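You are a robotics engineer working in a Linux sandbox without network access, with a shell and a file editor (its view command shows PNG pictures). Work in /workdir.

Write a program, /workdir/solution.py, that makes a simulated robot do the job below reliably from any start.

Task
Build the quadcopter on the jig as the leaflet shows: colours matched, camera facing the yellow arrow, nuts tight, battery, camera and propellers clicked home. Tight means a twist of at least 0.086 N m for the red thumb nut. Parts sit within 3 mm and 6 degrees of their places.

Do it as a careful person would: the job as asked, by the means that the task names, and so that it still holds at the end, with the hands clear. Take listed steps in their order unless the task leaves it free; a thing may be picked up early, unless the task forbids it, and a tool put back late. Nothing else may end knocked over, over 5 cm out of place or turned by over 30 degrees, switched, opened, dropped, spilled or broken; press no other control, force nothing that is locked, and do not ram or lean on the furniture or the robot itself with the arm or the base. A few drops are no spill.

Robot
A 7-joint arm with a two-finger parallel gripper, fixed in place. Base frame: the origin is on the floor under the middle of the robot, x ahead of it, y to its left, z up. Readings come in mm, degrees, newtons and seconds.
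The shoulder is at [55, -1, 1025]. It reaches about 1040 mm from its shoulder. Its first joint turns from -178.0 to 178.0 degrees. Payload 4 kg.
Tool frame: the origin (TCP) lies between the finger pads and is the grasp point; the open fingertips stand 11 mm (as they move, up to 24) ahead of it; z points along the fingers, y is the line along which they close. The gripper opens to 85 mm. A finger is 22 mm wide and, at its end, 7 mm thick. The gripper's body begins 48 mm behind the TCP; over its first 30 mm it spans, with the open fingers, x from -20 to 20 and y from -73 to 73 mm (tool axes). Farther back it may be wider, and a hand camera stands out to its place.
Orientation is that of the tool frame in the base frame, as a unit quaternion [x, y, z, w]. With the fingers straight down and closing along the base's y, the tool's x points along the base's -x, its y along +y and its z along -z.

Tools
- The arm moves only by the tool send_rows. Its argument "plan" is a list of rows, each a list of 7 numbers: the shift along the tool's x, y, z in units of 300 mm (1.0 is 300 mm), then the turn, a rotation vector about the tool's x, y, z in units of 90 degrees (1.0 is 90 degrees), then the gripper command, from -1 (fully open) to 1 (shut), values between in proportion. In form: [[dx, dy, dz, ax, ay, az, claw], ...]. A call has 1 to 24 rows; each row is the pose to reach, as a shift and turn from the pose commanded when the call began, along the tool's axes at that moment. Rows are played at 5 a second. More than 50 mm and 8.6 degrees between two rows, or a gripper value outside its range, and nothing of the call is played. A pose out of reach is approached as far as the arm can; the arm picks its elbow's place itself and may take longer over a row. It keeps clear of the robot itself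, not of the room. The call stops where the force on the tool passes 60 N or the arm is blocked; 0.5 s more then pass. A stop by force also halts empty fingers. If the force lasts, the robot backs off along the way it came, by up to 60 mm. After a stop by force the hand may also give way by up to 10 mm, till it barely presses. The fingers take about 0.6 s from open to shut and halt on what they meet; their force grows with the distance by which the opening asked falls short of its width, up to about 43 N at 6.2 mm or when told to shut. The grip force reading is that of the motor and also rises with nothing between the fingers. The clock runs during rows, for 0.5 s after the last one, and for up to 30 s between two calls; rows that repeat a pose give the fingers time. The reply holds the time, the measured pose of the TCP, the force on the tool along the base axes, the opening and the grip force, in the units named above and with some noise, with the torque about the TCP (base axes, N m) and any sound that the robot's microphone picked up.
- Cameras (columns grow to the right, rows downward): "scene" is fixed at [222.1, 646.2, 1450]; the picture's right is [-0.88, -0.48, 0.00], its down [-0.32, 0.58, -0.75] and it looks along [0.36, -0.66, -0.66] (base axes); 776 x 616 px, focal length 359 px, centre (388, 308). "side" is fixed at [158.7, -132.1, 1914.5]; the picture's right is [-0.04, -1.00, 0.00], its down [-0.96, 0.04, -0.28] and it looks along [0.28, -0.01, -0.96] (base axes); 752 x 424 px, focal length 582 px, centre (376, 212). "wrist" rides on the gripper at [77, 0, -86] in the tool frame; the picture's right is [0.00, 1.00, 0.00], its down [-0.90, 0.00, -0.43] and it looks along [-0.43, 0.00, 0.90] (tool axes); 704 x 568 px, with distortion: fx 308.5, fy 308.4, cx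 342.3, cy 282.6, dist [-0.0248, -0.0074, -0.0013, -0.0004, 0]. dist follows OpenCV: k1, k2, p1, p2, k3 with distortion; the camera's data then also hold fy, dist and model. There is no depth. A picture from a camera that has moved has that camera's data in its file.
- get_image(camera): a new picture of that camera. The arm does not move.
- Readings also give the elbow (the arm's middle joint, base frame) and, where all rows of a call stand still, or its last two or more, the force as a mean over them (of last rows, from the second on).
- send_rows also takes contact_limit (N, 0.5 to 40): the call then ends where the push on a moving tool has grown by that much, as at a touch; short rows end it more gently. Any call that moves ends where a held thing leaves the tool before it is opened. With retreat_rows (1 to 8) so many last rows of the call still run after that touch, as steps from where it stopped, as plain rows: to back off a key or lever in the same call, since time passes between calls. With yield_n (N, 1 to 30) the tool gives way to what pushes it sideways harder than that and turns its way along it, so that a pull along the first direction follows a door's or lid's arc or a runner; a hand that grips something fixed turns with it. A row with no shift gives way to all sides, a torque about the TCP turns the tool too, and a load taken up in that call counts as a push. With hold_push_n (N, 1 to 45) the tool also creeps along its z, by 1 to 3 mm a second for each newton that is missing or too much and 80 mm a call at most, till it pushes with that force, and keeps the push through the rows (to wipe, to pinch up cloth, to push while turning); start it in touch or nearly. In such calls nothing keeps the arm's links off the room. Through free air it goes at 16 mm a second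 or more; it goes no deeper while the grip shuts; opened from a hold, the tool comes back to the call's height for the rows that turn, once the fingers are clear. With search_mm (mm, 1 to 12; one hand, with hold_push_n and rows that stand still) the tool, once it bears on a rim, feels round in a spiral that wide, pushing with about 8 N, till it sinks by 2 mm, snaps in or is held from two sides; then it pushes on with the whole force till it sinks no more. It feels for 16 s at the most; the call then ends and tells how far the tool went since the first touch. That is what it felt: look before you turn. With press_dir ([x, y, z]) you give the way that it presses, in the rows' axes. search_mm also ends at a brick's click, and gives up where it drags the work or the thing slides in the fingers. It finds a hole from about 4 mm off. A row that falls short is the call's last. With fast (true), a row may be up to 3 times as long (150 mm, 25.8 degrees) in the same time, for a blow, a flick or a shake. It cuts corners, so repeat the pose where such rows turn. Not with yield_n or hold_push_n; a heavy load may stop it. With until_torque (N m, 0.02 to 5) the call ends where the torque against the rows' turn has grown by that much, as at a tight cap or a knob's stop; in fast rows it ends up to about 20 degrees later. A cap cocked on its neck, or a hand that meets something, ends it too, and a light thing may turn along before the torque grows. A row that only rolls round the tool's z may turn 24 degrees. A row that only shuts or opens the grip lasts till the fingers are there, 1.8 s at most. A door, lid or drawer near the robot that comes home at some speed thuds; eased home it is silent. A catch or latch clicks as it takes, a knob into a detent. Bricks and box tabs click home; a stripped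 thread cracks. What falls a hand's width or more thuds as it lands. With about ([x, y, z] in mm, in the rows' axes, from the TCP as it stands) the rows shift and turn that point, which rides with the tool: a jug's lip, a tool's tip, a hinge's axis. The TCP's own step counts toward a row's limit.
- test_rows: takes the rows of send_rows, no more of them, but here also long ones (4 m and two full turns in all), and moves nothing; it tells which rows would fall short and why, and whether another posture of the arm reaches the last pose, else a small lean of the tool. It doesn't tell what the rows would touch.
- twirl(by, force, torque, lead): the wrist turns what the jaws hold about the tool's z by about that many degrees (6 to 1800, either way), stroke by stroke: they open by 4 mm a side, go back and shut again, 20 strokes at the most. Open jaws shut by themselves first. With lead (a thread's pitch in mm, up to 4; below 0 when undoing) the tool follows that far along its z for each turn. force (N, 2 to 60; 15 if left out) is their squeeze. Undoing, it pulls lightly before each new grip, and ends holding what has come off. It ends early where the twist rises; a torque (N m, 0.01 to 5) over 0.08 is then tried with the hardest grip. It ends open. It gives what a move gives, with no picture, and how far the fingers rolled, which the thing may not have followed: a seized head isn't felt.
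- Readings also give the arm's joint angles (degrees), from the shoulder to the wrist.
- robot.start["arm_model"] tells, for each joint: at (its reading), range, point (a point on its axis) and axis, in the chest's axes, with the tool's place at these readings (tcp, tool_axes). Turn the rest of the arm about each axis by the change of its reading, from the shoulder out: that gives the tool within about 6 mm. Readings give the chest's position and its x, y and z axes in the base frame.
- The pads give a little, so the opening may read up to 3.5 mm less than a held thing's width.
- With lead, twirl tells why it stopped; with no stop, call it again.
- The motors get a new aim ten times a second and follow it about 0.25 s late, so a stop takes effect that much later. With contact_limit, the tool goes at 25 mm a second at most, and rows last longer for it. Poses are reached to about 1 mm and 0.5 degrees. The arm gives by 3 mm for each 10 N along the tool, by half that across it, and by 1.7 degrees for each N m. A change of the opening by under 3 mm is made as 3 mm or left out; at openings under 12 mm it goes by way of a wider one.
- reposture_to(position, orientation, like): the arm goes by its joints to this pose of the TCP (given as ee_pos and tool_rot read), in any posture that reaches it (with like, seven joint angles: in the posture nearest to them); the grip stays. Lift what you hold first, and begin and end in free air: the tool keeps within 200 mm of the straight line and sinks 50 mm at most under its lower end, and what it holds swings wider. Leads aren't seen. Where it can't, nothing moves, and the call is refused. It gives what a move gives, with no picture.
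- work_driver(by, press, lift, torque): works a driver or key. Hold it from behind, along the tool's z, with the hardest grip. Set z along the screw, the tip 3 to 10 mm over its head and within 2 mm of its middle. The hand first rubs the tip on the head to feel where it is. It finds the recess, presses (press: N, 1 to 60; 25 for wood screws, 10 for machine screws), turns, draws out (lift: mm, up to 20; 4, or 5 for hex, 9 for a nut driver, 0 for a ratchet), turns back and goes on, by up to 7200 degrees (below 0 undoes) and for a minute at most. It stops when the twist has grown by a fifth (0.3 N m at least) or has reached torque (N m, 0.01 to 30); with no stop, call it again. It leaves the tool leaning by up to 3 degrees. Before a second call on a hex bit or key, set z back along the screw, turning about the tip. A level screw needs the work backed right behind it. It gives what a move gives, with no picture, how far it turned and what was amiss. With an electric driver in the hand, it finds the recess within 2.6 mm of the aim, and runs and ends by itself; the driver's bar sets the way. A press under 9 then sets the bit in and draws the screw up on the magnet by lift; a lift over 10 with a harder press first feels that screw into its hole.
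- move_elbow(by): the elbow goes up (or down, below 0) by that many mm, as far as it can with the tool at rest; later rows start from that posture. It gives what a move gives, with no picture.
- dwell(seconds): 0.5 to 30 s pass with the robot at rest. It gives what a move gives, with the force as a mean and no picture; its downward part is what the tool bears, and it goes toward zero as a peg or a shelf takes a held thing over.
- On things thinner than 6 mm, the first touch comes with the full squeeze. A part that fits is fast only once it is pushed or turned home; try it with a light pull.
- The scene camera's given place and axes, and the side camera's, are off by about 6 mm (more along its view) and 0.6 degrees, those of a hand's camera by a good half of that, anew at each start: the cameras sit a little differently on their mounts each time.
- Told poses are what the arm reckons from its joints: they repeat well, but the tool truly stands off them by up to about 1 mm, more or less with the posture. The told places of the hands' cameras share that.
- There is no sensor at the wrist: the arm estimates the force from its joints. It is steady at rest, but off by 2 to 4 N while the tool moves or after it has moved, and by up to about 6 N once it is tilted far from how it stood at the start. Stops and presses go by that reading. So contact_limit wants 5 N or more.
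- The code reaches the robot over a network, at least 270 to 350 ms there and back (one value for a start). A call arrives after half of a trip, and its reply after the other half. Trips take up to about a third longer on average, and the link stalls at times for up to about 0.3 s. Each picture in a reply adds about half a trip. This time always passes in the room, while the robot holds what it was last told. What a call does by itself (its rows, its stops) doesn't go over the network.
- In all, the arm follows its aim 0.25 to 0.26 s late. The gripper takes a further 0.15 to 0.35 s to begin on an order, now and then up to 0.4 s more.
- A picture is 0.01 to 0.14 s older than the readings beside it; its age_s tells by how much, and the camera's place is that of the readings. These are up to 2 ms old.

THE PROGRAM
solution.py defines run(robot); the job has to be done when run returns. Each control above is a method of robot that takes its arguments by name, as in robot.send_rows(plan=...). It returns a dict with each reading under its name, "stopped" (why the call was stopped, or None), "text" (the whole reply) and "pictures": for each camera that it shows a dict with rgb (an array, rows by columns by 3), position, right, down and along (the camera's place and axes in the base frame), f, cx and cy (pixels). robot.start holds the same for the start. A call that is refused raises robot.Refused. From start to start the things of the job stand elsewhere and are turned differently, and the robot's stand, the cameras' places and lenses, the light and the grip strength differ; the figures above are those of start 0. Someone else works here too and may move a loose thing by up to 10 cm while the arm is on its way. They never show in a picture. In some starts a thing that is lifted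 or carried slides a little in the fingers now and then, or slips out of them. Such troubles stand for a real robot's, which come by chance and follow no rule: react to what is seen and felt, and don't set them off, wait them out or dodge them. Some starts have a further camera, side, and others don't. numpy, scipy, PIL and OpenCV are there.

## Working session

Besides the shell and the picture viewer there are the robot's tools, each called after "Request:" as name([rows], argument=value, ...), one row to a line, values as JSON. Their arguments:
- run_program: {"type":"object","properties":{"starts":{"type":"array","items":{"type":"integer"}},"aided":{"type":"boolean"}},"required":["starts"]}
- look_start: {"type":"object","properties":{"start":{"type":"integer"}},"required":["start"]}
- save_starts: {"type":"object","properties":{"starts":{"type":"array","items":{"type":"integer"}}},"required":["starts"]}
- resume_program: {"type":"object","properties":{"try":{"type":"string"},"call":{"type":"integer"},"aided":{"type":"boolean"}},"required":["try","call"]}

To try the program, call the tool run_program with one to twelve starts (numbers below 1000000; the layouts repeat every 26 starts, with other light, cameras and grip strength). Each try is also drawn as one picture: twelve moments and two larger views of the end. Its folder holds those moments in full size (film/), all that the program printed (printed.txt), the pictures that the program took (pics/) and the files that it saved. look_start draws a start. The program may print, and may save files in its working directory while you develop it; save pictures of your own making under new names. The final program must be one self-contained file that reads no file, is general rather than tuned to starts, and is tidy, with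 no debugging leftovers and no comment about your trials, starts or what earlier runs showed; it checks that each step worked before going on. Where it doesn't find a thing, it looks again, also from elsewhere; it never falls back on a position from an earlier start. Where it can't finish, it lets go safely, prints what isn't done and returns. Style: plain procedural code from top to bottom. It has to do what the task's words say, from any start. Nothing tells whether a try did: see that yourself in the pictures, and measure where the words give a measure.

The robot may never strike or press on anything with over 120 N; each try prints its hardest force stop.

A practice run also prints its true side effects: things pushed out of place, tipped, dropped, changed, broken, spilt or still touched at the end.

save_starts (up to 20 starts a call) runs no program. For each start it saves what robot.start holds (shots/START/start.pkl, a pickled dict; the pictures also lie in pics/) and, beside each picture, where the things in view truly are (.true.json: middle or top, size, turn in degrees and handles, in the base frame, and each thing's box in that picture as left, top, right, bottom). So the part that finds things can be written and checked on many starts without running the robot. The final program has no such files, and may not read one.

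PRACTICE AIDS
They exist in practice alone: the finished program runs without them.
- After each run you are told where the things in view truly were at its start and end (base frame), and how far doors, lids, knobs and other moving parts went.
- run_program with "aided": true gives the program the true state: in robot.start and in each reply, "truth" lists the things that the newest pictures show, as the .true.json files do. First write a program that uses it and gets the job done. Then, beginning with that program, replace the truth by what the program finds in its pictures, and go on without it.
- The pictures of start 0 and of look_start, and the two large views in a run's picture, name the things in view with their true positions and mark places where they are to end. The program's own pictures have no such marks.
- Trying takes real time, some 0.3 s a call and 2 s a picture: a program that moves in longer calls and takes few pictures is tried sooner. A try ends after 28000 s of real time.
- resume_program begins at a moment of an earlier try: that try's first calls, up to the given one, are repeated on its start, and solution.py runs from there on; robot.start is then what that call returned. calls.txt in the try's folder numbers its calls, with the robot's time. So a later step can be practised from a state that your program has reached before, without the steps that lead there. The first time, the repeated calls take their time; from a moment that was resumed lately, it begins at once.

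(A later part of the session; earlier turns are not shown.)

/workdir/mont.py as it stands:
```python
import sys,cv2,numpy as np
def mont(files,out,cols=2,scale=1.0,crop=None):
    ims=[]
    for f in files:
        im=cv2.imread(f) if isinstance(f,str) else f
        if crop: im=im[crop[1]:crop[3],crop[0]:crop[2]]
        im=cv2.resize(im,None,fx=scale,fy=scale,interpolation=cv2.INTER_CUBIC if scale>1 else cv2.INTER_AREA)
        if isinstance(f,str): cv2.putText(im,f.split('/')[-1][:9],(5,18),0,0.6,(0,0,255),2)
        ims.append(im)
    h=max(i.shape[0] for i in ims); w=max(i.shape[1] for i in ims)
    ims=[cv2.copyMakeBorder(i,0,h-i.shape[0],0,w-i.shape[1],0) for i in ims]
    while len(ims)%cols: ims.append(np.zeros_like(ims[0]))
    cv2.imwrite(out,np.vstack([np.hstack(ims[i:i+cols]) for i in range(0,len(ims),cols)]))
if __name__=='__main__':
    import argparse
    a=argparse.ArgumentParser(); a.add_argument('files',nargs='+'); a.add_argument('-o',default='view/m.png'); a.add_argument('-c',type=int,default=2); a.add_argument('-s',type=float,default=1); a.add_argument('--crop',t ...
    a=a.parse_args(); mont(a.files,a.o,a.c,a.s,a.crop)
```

View /workdir/view/m.png

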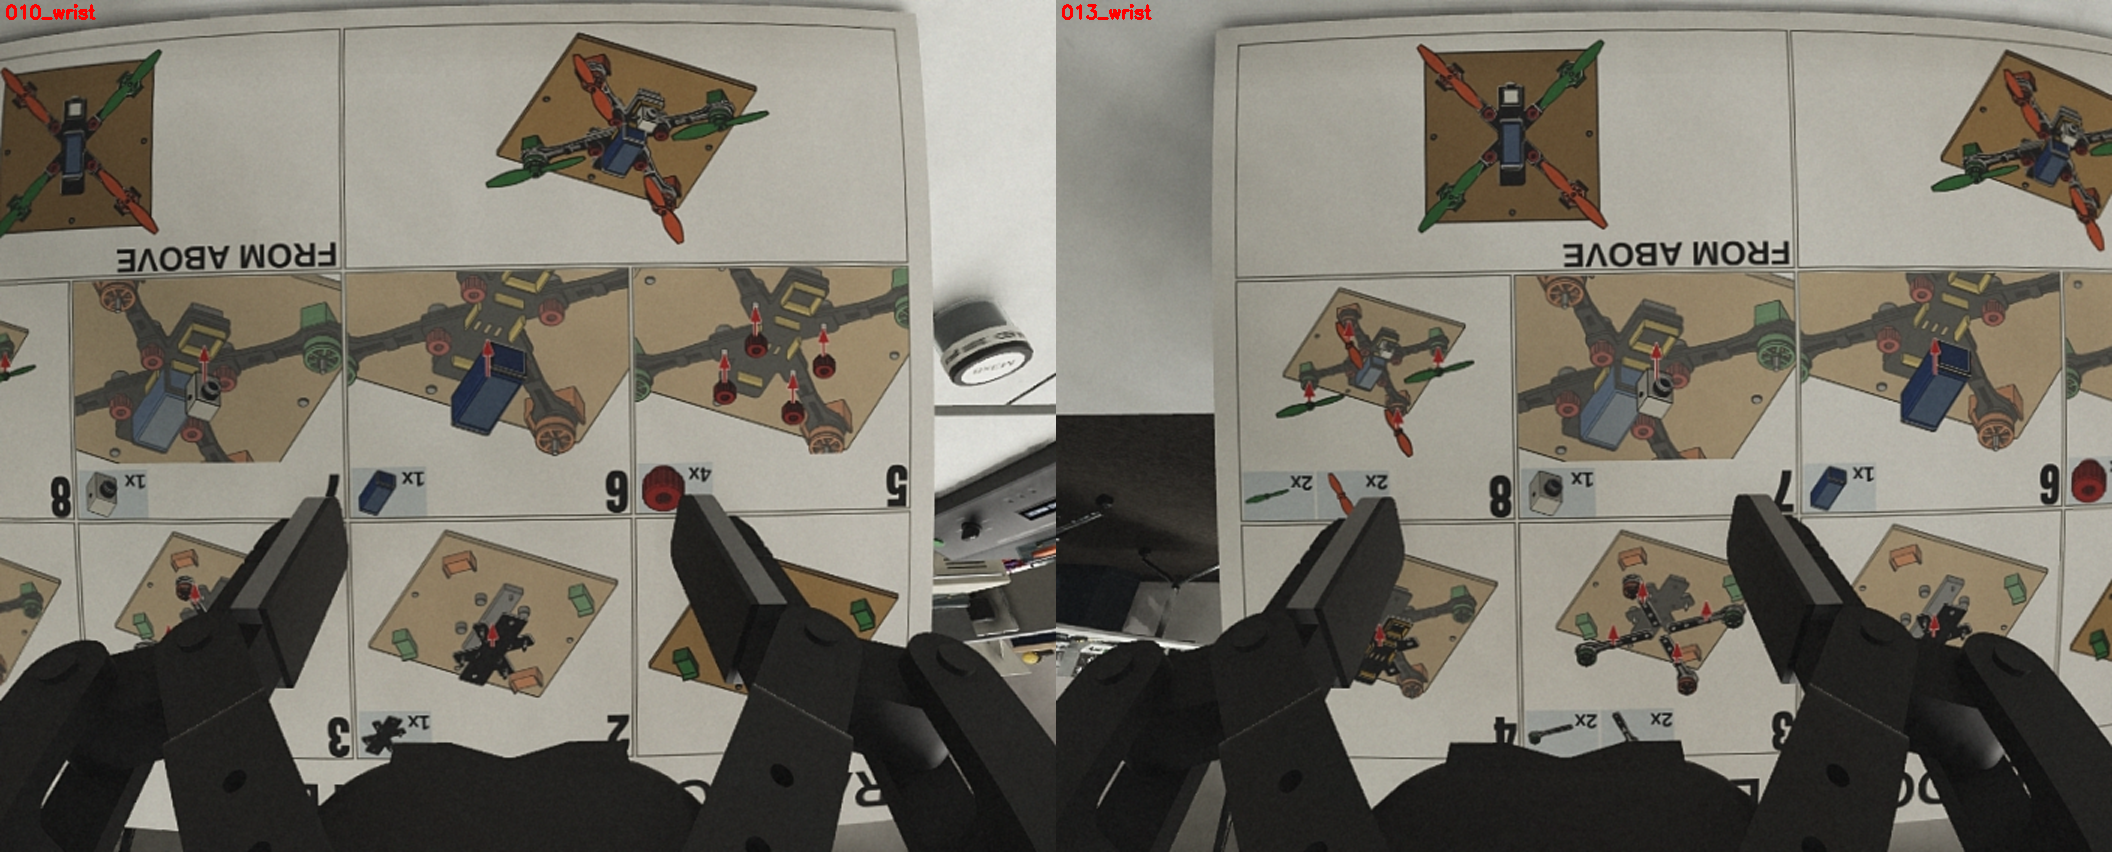

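View /workdir/view/m2.png

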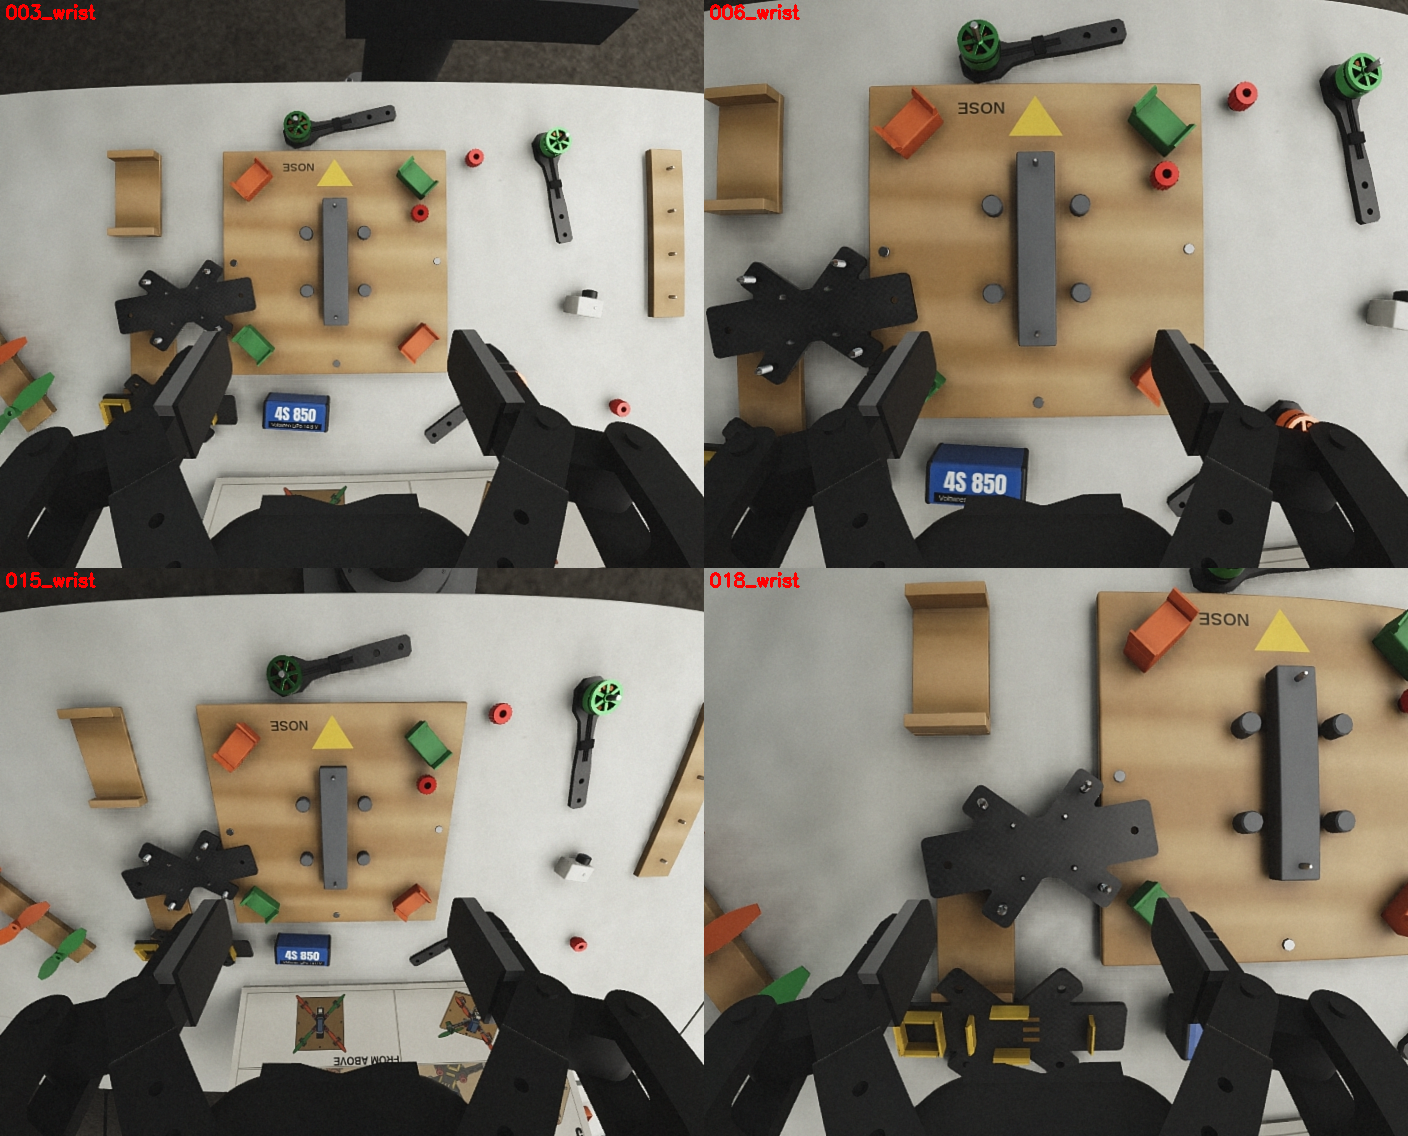

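```bash
cd /workdir; python3 -c "
import pickle,numpy as np
for s in range(0,26,3):
    d=pickle.load(open(f'shots/{s}/start.pkl','rb'))
    w=d['pictures']['wrist']
    from scipy.spatial.transform import Rotation as R
    Rt=R.from_quat(d['tool_rot'])
    print(s,w['f'],w['fy'],w['cx'],w['cy'],w['dist'],np.round(Rt.inv().apply(w['position']-d['ee_pos']),1),np.round(Rt.inv().apply(w['along']),4),np.round(Rt.inv().apply(w['right']),4), d['arm_model']['point'][:2],d['arm_model']['range'][0])
"
mkdir -p dev; cat > dev/explore.py <<'E'
import numpy as np
from scipy.spatial.transform import Rotation as Rot
from scipy.optimize import least_squares
CAMP=np.array([77.,0,-86]); CAMZ=np.array([-0.43,0,0.90]); CAMZ/=np.linalg.norm(CAMZ)
def down(psi,lean=0):
    # tool x toward azimuth psi; lean>0 tips the fingers toward +x (camera looks more vertical)
    return (Rot.from_euler('z',psi,degrees=True)*Rot.from_quat([1,0,0,0])*Rot.from_euler('y',lean,degrees=True))
class Arm:
    def __init__(s,robot):
        s.r=robot; st=robot.start; s.m=st['arm_model']; s.chest=np.array(st['chest position'])
        s.p=np.array(st['ee_pos']); s.R=Rot.from_quat(st['tool_rot']); s.g=-1; s.last=st
    def fk(s,q):
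        m=s.m; p=np.array(m['tcp']); R=Rot.from_matrix(np.array(m['tool_axes']).T)
        for i in range(6,-1,-1):
            Ri=Rot.from_rotvec(np.array(m['axis'][i])*np.radians(q[i]-m['at'][i])); c=np.array(m['point'][i])
            p=Ri.apply(p-c)+c; R=Ri*R
        return p+s.chest,R
    def ik(s,p,R):
        lo,hi=np.array(s.m['range']).T; lo=lo+4; hi=hi-4
        best=None
        phi=np.degrees(np.arctan2(p[1],p[0]-55))
        for j7 in (-120,0,120):
            q0=np.array([phi,40,0,70,0,70,j7])
            def f(q):
                pp,RR=s.fk(q)
                return np.r_[pp-p,(RR*R.inv()).as_rotvec(degrees=True)*3,0.003*q[2],0.002*q[4]]
            r=least_squares(f,q0,bounds=(lo,hi),max_nfev=60)
            if best is None or r.cost<best.cost: best=r
        return best.x,np.linalg.norm(best.fun[:6])
    def go(s,p,R):
        q,e=s.ik(p,R)
        if e>1: print('unreachable',p,e); return None
        try: r=s.r.reposture_to(position=list(p),orientation=list(R.as_quat()),like=list(q))
        except s.r.Refused as ex:
            print('refused',ex); return None
        s.p,s.R=np.array(p),R; s.last=r
        print('go',np.round(p),r['clock'],r['ee_pos'],np.round(q),r['joint angles'],r['stopped'])
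        return r
    def move(s,p,R=None,step=45,**kw):
        R=R or s.R
        p=np.array(p,float)
        d=np.linalg.norm(p-s.p); rv=(s.R.inv()*R).as_rotvec()
        n=max(1,int(np.ceil(max(d/step,np.degrees(np.linalg.norm(rv))/8))))
        p0,R0=s.p,s.R
        for a in range(0,n,24):
            rows=[]
            for i in range(a+1,min(n,a+24)+1):
                pi=p0+(p-p0)*i/n; Ri=R0*Rot.from_rotvec(rv*i/n)
                rows.append(list(s.R.inv().apply(pi-s.p)/300)+list((s.R.inv()*Ri).as_rotvec(degrees=True)/90)+[s.g])
            r=s.r.send_rows(plan=rows,**kw)
            s.p,s.R=pi,Ri
        s.last=r
        return r
    def look(s,t,dist,psi,lean,up=0,safe=900,minz=800):
        R=down(psi,lean)
        ray=Rot.from_euler('y',up,degrees=True).apply(CAMZ)
        p=np.array(t)-R.apply(ray*dist+CAMP)
        while p[2]<minz: 
            dist+=5; p=np.array(t)-R.apply(ray*dist+CAMP)
        if s.ik(p,R)[1]>1: print('no',t,psi,lean); return
        if s.p[2]<safe: s.move([s.p[0],s.p[1],safe])
        if s.go([p[0],p[1],max(p[2],safe)],R) is None: return
        if p[2]<safe: s.move(p)
        s.r.dwell(seconds=0.5)
        r=s.r.get_image(camera='wrist')
        print('  pic',t,dist,psi,lean,r['ee_pos'],np.round(p,1))
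        return r
E
cat > solution.py <<'E'
import sys; sys.path.insert(0,'/workdir/dev')
from explore import *
def run(robot):
    a=Arm(robot)
    J=[480,-140,760]
    for psi in (0,90,-90,150): a.look(J,230,psi,15 if psi==0 else 5)
    robot.get_image(camera='scene'); robot.get_image(camera='side')
    for psi,lean in ((0,25),(70,-15),(-80,-15),(150,-20)): a.look(J,150,psi,lean,up=10)
    for psi,lean in ((0,25),(90,-20),(-90,-20),(150,-20)): a.look([506,124,750],110,psi,lean,up=15,minz=795)
    for psi,lean in ((0,25),(100,-25),(-80,-25),(-150,-20)): a.look([379,98,750],120,psi,lean,up=15,minz=800)
    for psi,lean in ((0,25),(100,-25),(-80,-25),(-150,-20)): a.look([504,-300,765],120,psi,lean,up=15,minz=805)
    for psi,lean in ((-30,25),(90,0),(-90,-15),(150,-25)): a.look([616,-322,758],120,psi,lean,up=15,minz=805)
    for psi,lean in ((-50,25),(40,0),(-140,-25),(150,-25)): a.look([525,-561,764],120,psi,lean,up=15,minz=800)
    for psi,lean in ((90,-20),(-90,-20),(150,-25)): a.look([618,-187,753],120,psi,lean,up=15,minz=805)
    for psi,lean in ((0,25),(90,-30)): a.look([355,332,747],90,psi,lean,up=20,minz=785)
E
```

```text
0 308.5 308.4 342.3 282.6 [-0.0248 -0.0074 -0.0013 -0.0004  0.    ] [ 75.9   0.2 -85.6] [-0.4303  0.0011  0.9027] [-3.0e-04  1.0e+00 -1.4e-03] [[60.0, 0.0, -128.4], [54.8, -1.4, 0.0]] [-175.0, 175.0]
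3 308.5 308.4 342.3 282.6 [-0.0248 -0.0074 -0.0013 -0.0004  0.    ] [ 77.3   0.5 -86. ] [-4.298e-01 -8.000e-04  9.030e-01] [4.0e-04 1.0e+00 1.1e-03] [[60.0, 0.0, -128.4], [65.1, -1.8, 0.0]] [-175.0, 175.0]
6 308.5 308.4 342.3 282.6 [-0.0248 -0.0074 -0.0013 -0.0004  0.    ] [ 76.   -0.1 -86.2] [-4.305e-01  5.000e-04  9.026e-01] [ 1.e-04  1.e+00 -6.e-04] [[60.0, 0.0, -128.4], [64.7, -2.7, 0.0]] [-175.0, 175.0]
9 308.5 308.4 342.3 282.6 [-0.0248 -0.0074 -0.0013 -0.0004  0.    ] [ 77.5  -0.5 -86. ] [-0.4288  0.0012  0.9033] [-1.0e-04  1.0e+00 -1.4e-03] [[60.0, 0.0, -128.4], [64.9, -2.3, 0.0]] [-175.0, 175.0]
12 308.5 308.4 342.3 282.6 [-0.0248 -0.0074 -0.0013 -0.0004  0.    ] [ 76.2   0.6 -85.9] [-0.4302  0.0018  0.9027] [ 0.0018  1.     -0.0011] [[60.0, 0.0, -128.4], [54.7, -1.1, 0.0]] [-175.0, 175.0]
15 308.5 308.4 342.3 282.6 [-0.0248 -0.0074 -0.0013 -0.0004  0.    ] [ 77.3  -0.3 -85.8] [-4.302e-01 -8.000e-04  9.027e-01] [-1.6e-03  1.0e+00  1.0e-04] [[60.0, 0.0, -128.4], [59.9, -5.4, 0.0]] [-175.0, 175.0]
18 308.5 308.4 342.3 282.6 [-0.0248 -0.0074 -0.0013 -0.0004  0.    ] [ 76.    0.3 -86. ] [-4.302e-01 -9.000e-04  9.027e-01] [-1.e-04  1.e+00  1.e-03] [[60.0, 0.0, -128.4], [57.3, -4.6, 0.0]] [-175.0, 175.0]
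21 308.5 308.4 342.3 282.6 [-0.0248 -0.0074 -0.0013 -0.0004  0.    ] [ 76.1  -0.4 -85.9] [-0.4304  0.0011  0.9027] [-1.0e-04  1.0e+00 -1.3e-03] [[60.0, 0.0, -128.4], [60.5, -5.4, 0.0]] [-175.0, 175.0]
24 308.5 308.4 342.3 282.6 [-0.0248 -0.0074 -0.0013 -0.0004  0.    ] [ 76.1  -0.5 -86. ] [-0.4301 -0.0011  0.9027] [0.0016 1.     0.002 ] [[60.0, 0.0, -128.4], [58.0, -5.0, 0.0]] [-175.0, 175.0]
```

Request:
run_program(starts=[0])

```text
start 0: the program crashed; ended at 11 s after 4 calls; force stops 0; side effects: none; picture: runs/004_start0/film.png
truly, at the start (base frame, mm): studded bottom plate middle [504.0, -300.0, 765.0], turned 10.0 degrees; green motor arm middle [379.0, 98.0, 758.0], turned -169.0 degrees; orange motor arm middle [617.0, 4.0, 758.0], turned 127.0 degrees; green motor arm middle [310.0, -139.0, 758.0], turned -77.0 degrees; orange motor arm middle [461.0, 365.0, 758.0], turned -81.0 degrees; top deck middle [616.0, -322.0, 758.0], turned 0.0 degrees; red thumb nut middle [625.0, 170.0, 747.0], turned -16.0 degrees; red thumb nut middle [411.0, -57.0, 756.0], turned 11.0 degrees; red thumb nut middle [355.0, 332.0, 747.0], turned 62.0 degrees; red thumb nut middle [350.0, 5.0, 747.0], turned -108.0 degrees; blue flight battery middle [618.0, -187.0, 753.0], turned -4.0 degrees; white nose camera middle [506.0, 124.0, 750.0], turned 160.0 degrees; green two-blade propeller middle [479.0, -596.0, 764.0], turned -49.0 degrees; orange two-blade propeller middle [525.0, -561.0, 764.0], turned -56.0 degrees; green two-blade propeller middle [617.0, -490.0, 764.0], turned -51.0 degrees; orange two-blade propeller middle [571.0, -526.0, 764.0], turned -58.0 degrees
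truly, at the end (base frame, mm): studded bottom plate middle [504.0, -300.0, 765.0], turned 10.0 degrees; green motor arm middle [379.0, 98.0, 758.0], turned -169.0 degrees; orange motor arm middle [617.0, 4.0, 758.0], turned 127.0 degrees; green motor arm middle [310.0, -139.0, 758.0], turned -77.0 degrees; orange motor arm middle [461.0, 365.0, 758.0], turned -81.0 degrees; top deck middle [616.0, -322.0, 758.0], turned 0.0 degrees; red thumb nut middle [625.0, 170.0, 747.0], turned -16.0 degrees; red thumb nut middle [411.0, -57.0, 756.0], turned 11.0 degrees; red thumb nut middle [355.0, 332.0, 747.0], turned 62.0 degrees; red thumb nut middle [350.0, 5.0, 747.0], turned -108.0 degrees; blue flight battery middle [618.0, -187.0, 753.0], turned -4.0 degrees; white nose camera middle [506.0, 124.0, 750.0], turned 160.0 degrees; green two-blade propeller middle [479.0, -596.0, 764.0], turned -49.0 degrees; orange two-blade propeller middle [525.0, -561.0, 764.0], turned -56.0 degrees; green two-blade propeller middle [617.0, -490.0, 764.0], turned -51.0 degrees; orange two-blade propeller middle [571.0, -526.0, 764.0], turned -58.0 degrees
go [ 470. -140.  900.] 8.1 [469.8, -140.1, 899.8] [-25.  19.  -3. 116.  -9.  31.  30.] [-26.9, 19.3, -4.5, 116.1, -8.6, 31.2, 29.7] None
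Traceback (most recent call last):
  File "solution.py", line 6, in run
    for psi in (0,90,-90,150): a.look(J,230,psi,15 if psi==0 else 5)
                               ~~~~~~^^^^^^^^^^^^^^^^^^^^^^^^^^^^^^^
  File "/workdir/dev/explore.py", line 66, in look
    print('  pic',t,dist,psi,lean,r['ee_pos'],np.round(p,1))
                                  ~^^^^^^^^^^
KeyError: 'ee_pos'
```

```bash
cd /workdir; sed -i "s/r\['ee_pos'\],np.round(p,1))/d['ee_pos'],np.round(p,1),list(r))/; s/        s.r.dwell(seconds=0.5)/        d=s.r.dwell(seconds=0.5)/" dev/explore.py
```

```text
(no output)
```

Request:
run_program(starts=[0])

```text
start 0: the program ran to its end; ended at 394 s after 151 calls; force stops 0; side effects: none; picture: runs/005_start0/film.png
truly, at the start (base frame, mm): studded bottom plate middle [504.0, -300.0, 765.0], turned 10.0 degrees; green motor arm middle [379.0, 98.0, 758.0], turned -169.0 degrees; orange motor arm middle [617.0, 4.0, 758.0], turned 127.0 degrees; green motor arm middle [310.0, -139.0, 758.0], turned -77.0 degrees; orange motor arm middle [461.0, 365.0, 758.0], turned -81.0 degrees; top deck middle [616.0, -322.0, 758.0], turned 0.0 degrees; red thumb nut middle [625.0, 170.0, 747.0], turned -16.0 degrees; red thumb nut middle [411.0, -57.0, 756.0], turned 11.0 degrees; red thumb nut middle [355.0, 332.0, 747.0], turned 62.0 degrees; red thumb nut middle [350.0, 5.0, 747.0], turned -108.0 degrees; blue flight battery middle [618.0, -187.0, 753.0], turned -4.0 degrees; white nose camera middle [506.0, 124.0, 750.0], turned 160.0 degrees; green two-blade propeller middle [479.0, -596.0, 764.0], turned -49.0 degrees; orange two-blade propeller middle [525.0, -561.0, 764.0], turned -56.0 degrees; green two-blade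 propeller middle [617.0, -490.0, 764.0], turned -51.0 degrees; orange two-blade propeller middle [571.0, -526.0, 764.0], turned -58.0 degrees
truly, at the end (base frame, mm): studded bottom plate middle [504.0, -300.0, 765.0], turned 10.0 degrees; green motor arm middle [379.0, 98.0, 758.0], turned -169.0 degrees; orange motor arm middle [617.0, 4.0, 758.0], turned 127.0 degrees; green motor arm middle [310.0, -139.0, 758.0], turned -77.0 degrees; orange motor arm middle [461.0, 365.0, 758.0], turned -81.0 degrees; top deck middle [616.0, -322.0, 758.0], turned 0.0 degrees; red thumb nut middle [625.0, 170.0, 747.0], turned -16.0 degrees; red thumb nut middle [411.0, -57.0, 756.0], turned 11.0 degrees; red thumb nut middle [355.0, 332.0, 747.0], turned 62.0 degrees; red thumb nut middle [350.0, 5.0, 747.0], turned -108.0 degrees; blue flight battery middle [618.0, -187.0, 753.0], turned -4.0 degrees; white nose camera middle [506.0, 124.0, 750.0], turned 160.0 degrees; green two-blade propeller middle [479.0, -596.0, 764.0], turned -49.0 degrees; orange two-blade propeller middle [525.0, -561.0, 764.0], turned -56.0 degrees; green two-blade propeller middle [617.0, -490.0, 764.0], turned -51.0 degrees; orange two-blade propeller middle [571.0, -526.0, 764.0], turned -58.0 degrees
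4  809.6] ['stopped', 'text', 'taken', 'pictures']
go [ 616. -279.  900.] 266.9 [615.8, -279.1, 900.2] [-34.  57.  -3.  43. -10.  88. -57.] [-33.5, 56.8, -1.4, 43.5, -11.5, 87.8, -55.8] None
  pic [616, -322, 758] 125 -90 -15 [615.9, -279.2, 807.9] [ 616.  -279.3  807.6] ['stopped', 'text', 'taken', 'pictures']
go [ 648. -340.  900.] 283.9 [647.7, -340.2, 899.6] [-41.  43. -20.  79.  23.  36. 163.] [-42.0, 43.5, -21.6, 78.7, 25.5, 36.9, 161.8] None
  pic [616, -322, 758] 120 150 -25 [647.2, -340.6, 810.1] [ 647.5 -340.2  810.2] ['stopped', 'text', 'taken', 'pictures']
go [ 479. -506.  900.] 297.6 [478.6, -505.2, 900.1] [-51.  39.  -0.  85.  -0.  32.   1.] [-50.1, 38.6, 0.6, 84.8, -0.8, 31.5, 1.2] None
  pic [525, -561, 764] 155 -50 25 [478.9, -505.6, 803.6] [ 478.6 -505.7  803.6] ['stopped', 'text', 'taken', 'pictures']
unreachable [np.float64(483.52615271101615), np.float64(-595.8006899636891), 900] 9.453764197367919
no [525, -561, 764] -140 -25
go [ 557. -579.  900.] 311.6 [557.0, -579.1, 900.1] [ -51.   54.    6.   53.  -19.   51. -147.] [-49.8, 53.9, 9.1, 53.5, -22.1, 51.4, -145.5] None
  pic [525, -561, 764] 120 150 -25 [556.5, -578.9, 816.4] [ 556.5 -579.2  816.2] ['stopped', 'text', 'taken', 'pictures']
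go [ 618. -225.  900.] 329.1 [618.3, -225.3, 899.4] [-9. 43.  6. 73. 18. 60. 95.] [-9.9, 43.4, 4.2, 73.1, 19.4, 60.4, 93.4] None
  pic [618, -187, 753] 125 90 -20 [618.3, -225.6, 806.3] [ 618.  -225.3  806.2] ['stopped', 'text', 'taken', 'pictures']
go [ 618. -149.  900.] 342.9 [618.3, -149.0, 899.7] [-27.  49.  -5.  61. -15.  78. -62.] [-26.4, 49.6, -3.8, 60.7, -15.8, 78.7, -61.9] None
  pic [618, -187, 753] 125 -90 -20 [617.9, -148.5, 806.6] [ 618.  -148.7  806.2] ['stopped', 'text', 'taken', 'pictures']
go [ 650. -205.  900.] 359.8 [649.6, -205.5, 899.9] [-23.  36. -10.  91.  23.  31. 148.] [-24.0, 36.3, -11.9, 90.7, 25.3, 31.5, 146.6] None
  pic [618, -187, 753] 120 150 -25 [649.2, -204.7, 805.4] [ 649.5 -205.2  805.2] ['stopped', 'text', 'taken', 'pictures']
go [268. 332. 900.] 378.5 [268.4, 331.9, 899.7] [  82.   19.    7.  121.   36.   39. -104.] [82.1, 19.4, 7.0, 120.8, 35.9, 39.3, -103.6] None
  pic [355, 332, 747] 160 0 25 [267.9, 331.7, 787.6] [268.2 332.  787.4] ['stopped', 'text', 'taken', 'pictures']
go [355. 278. 900.] 391.2 [355.1, 277.9, 899.6] [58. 39.  3. 86. 15. 80. 30.] [56.5, 39.4, 1.5, 86.0, 16.0, 80.3, 28.6] None
  pic [355, 332, 747] 95 90 -30 [354.9, 277.7, 788.4] [355.  277.5 788.3] ['stopped', 'text', 'taken', 'pictures']
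```

```bash
cd /workdir; ls runs/005_start0/pics/*.png | xargs -n1 basename | tr '\n' ' '; grep -E "^  pic|^no|refus" runs/005_start0/printed.txt | cut -c1-50 | tr '\n' ';'; f=($(ls runs/005_start0/pics/*_wrist.png)); python3 mont.py ${f[@]:5:4} -o view/m.png;  python3 mont.py ${f[@]:9:4} -o view/m2.png --crop 200 100 500 400 -s 2; python3 mont.py $(ls runs/005_start0/pics/*_scene.png | tail -1) --crop 300 100 620 400 -s 3 -c 1 -o view/m3.png
```

```text
000_scene.png 000_side.png 000_wrist.png 005_wrist.png 011_wrist.png 017_wrist.png 023_wrist.png 024_scene.png 025_side.png 031_wrist.png 038_wrist.png 044_wrist.png 050_wrist.png 056_wrist.png 062_wrist.png 068_wrist.png 074_wrist.png 080_wrist.png 086_wrist.png 092_wrist.png 098_wrist.png 104_wrist.png 110_wrist.png 115_wrist.png 121_wrist.png 127_wrist.png 133_wrist.png 139_wrist.png 145_wrist.png 150_wrist.png 156_wrist.png 162_wrist.png 168_wrist.png 174_wrist.png 179_wrist.png   pic [480, -140, 760] 230 0 15 [469.6, -140.1, 88;  pic [480, -140, 760] 230 90 5 [479.6, -128.4, 88;  pic [480, -140, 760] 230 -90 5 [479.5, -151.4, 8;  pic [480, -140, 760] 230 150 5 [469.9, -134.3, 8;  pic [480, -140, 760] 155 0 25 [421.4, -140.0, 80;  pic [480, -140, 760] 150 70 -15 [472.6, -159.2, ;  pic [480, -140, 760] 150 -80 -15 [476.3, -120.2,;  pic [480, -140, 760] 150 150 -20 [492.1, -147.2,;  pic [506, 124, 750] 165 0 25 [431.0, 123.6, 799.;  pic [506, 124, 750] 120 90 -20 [505.5, 83.4, 799;  pic [506, 124, 750] 120 -90 -20 [506.2, 164.7, 7;  pic [506, 124, 750] 120 150 -20 [540.9, 103.9, 7;no [379, 98, 750] 0 25;  pic [379, 98, 750] 120 100 -25 [385.3, 62.5, 802;  pic [379, 98, 750] 120 -80 -25 [372.1, 133.5, 80;  pic [379, 98, 750] 125 -150 -20 [411.8, 117.1, 8;  pic [504, -300, 765] 160 0 25 [430.6, -300.5, 80;  pic [504, -300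, 765] 120 100 -25 [510.3, -335.6,;  pic [504, -300, 765] 120 -80 -25 [497.6, -264.3,;  pic [504, -300, 765] 120 -150 -20 [539.2, -279.5;  pic [616, -322, 758] 165 -30 25 [551.5, -284.8, ;  pic [616, -322, 758] 140 90 0 [616.0, -373.1, 81;  pic [616, -322, 758] 125 -90 -15 [615.9, -279.2,;  pic [616, -322, 758] 120 150 -25 [647.2, -340.6,;  pic [525, -561, 764] 155 -50 25 [478.9, -505.6, ;no [525, -561, 764] -140 -25;  pic [525, -561, 764] 120 150 -25 [556.5, -578.9,;  pic [618, -187, 753] 125 90 -20 [618.3, -225.6, ;  pic [618, -187, 753] 125 -90 -20 [617.9, -148.5,;  pic [618, -187, 753] 120 150 -25 [649.2, -204.7,;  pic [355, 332, 747] 160 0 25 [267.9, 331.7, 787.;  pic [355, 332, 747] 95 90 -30 [354.9, 277.7, 788;
```

View /workdir/view/m.png

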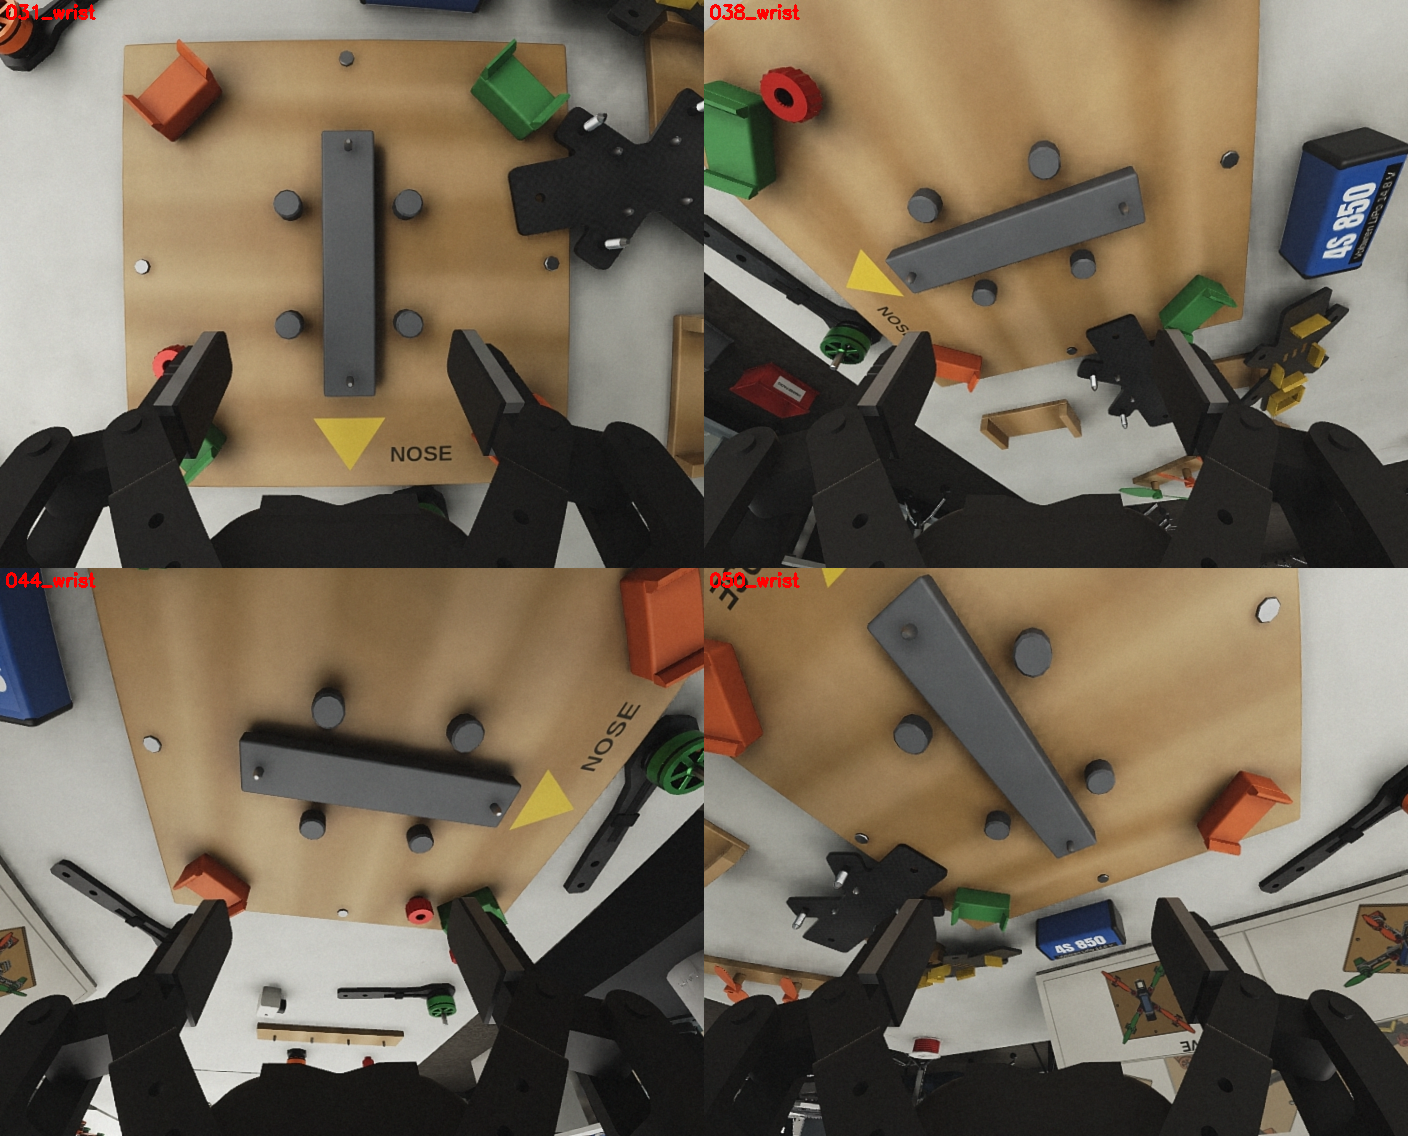

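View /workdir/view/m2.png

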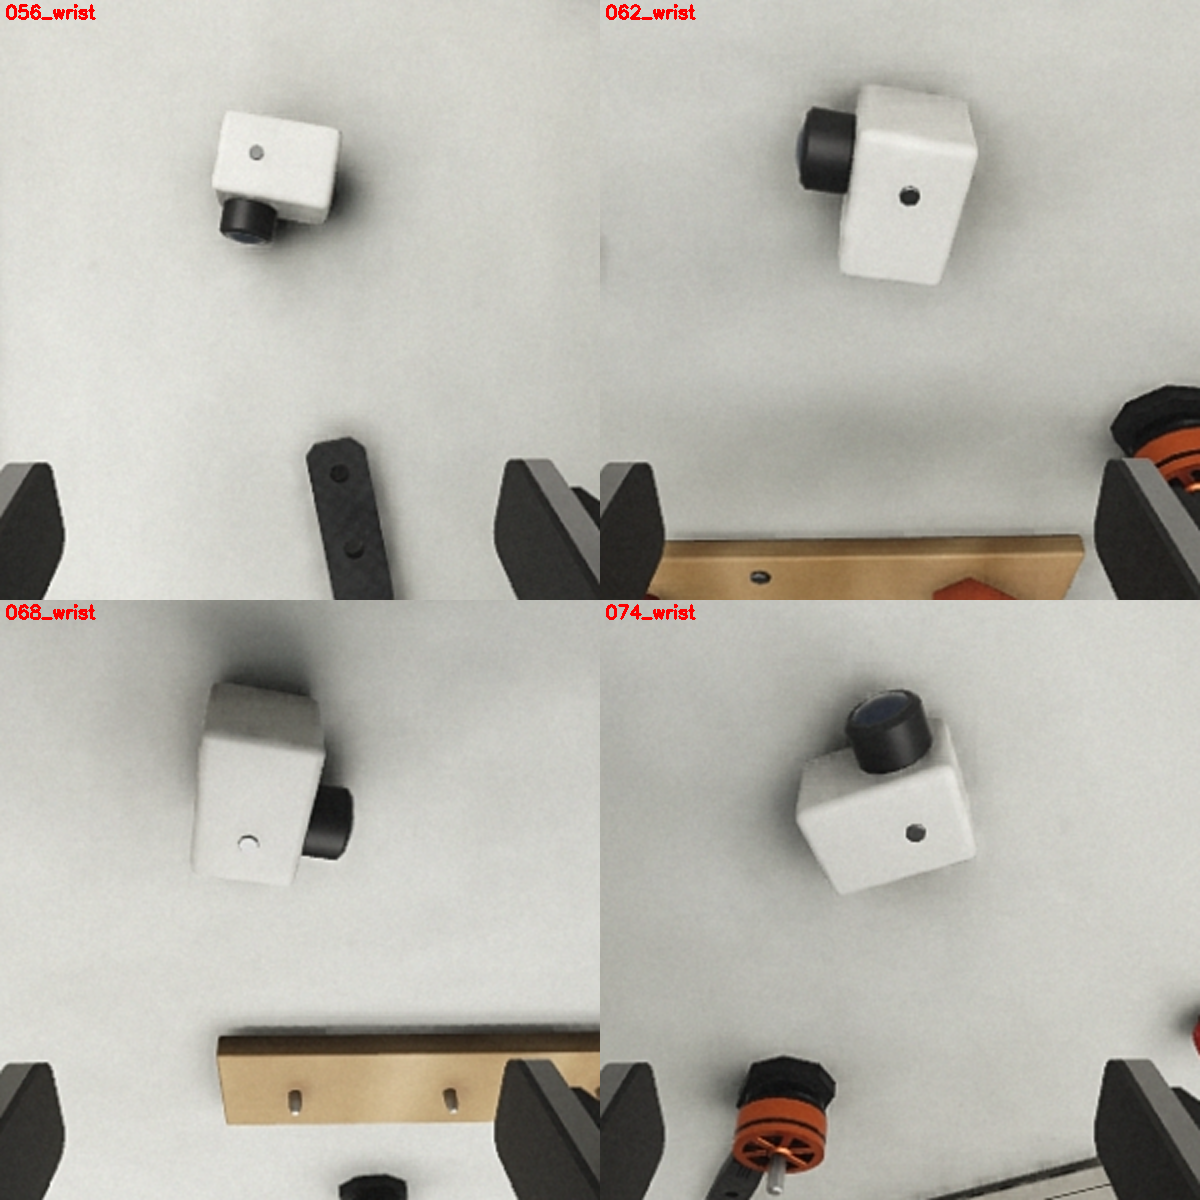

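View /workdir/view/m3.png

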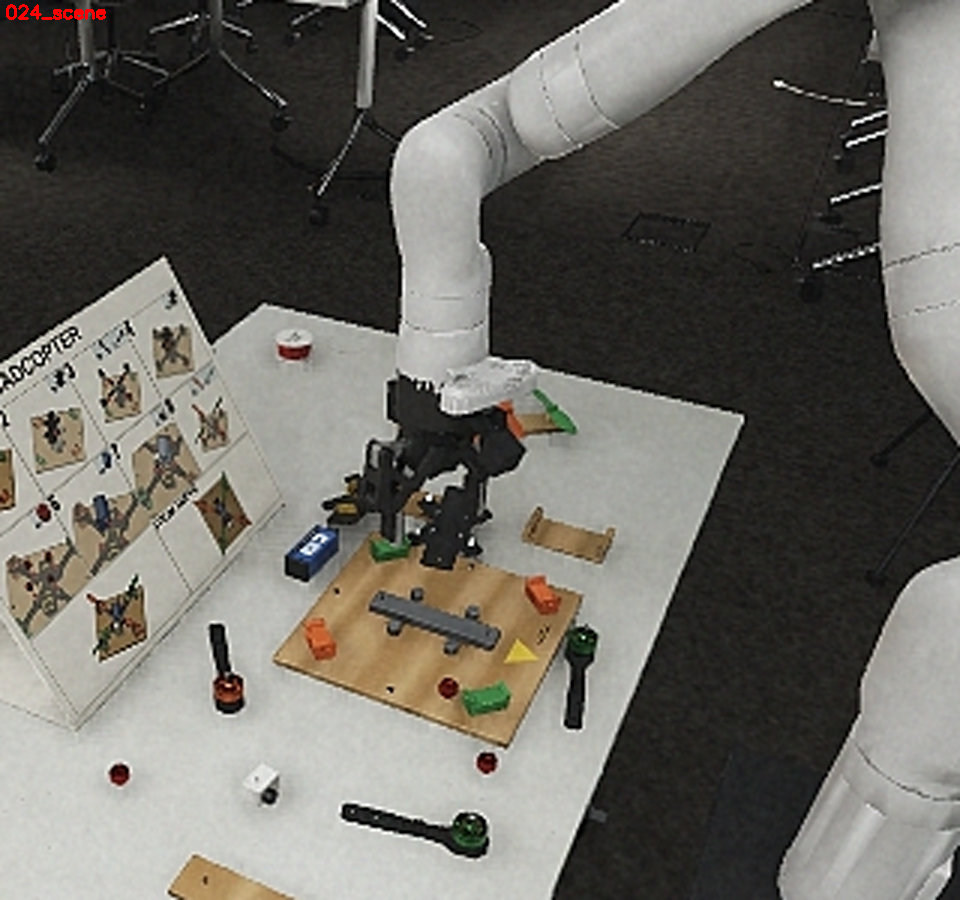

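```bash
cd /workdir; f=($(ls runs/005_start0/pics/*_wrist.png)); python3 - <<'E'
import cv2,numpy as np
from mont import mont
def L(n,g=0.6):
    im=cv2.imread(f'runs/005_start0/pics/{n:03d}_wrist.png'); return (255*(im/255.)**g).astype(np.uint8)
mont([L(n) for n in (80,86,92,98,104,110)],'view/m.png',3,1.6,(140,50,560,360))
mont([L(n) for n in (121,127,133,139,145,150)],'view/m2.png',3,1.6,(140,50,560,360))
E
```

```text
(no output)
```

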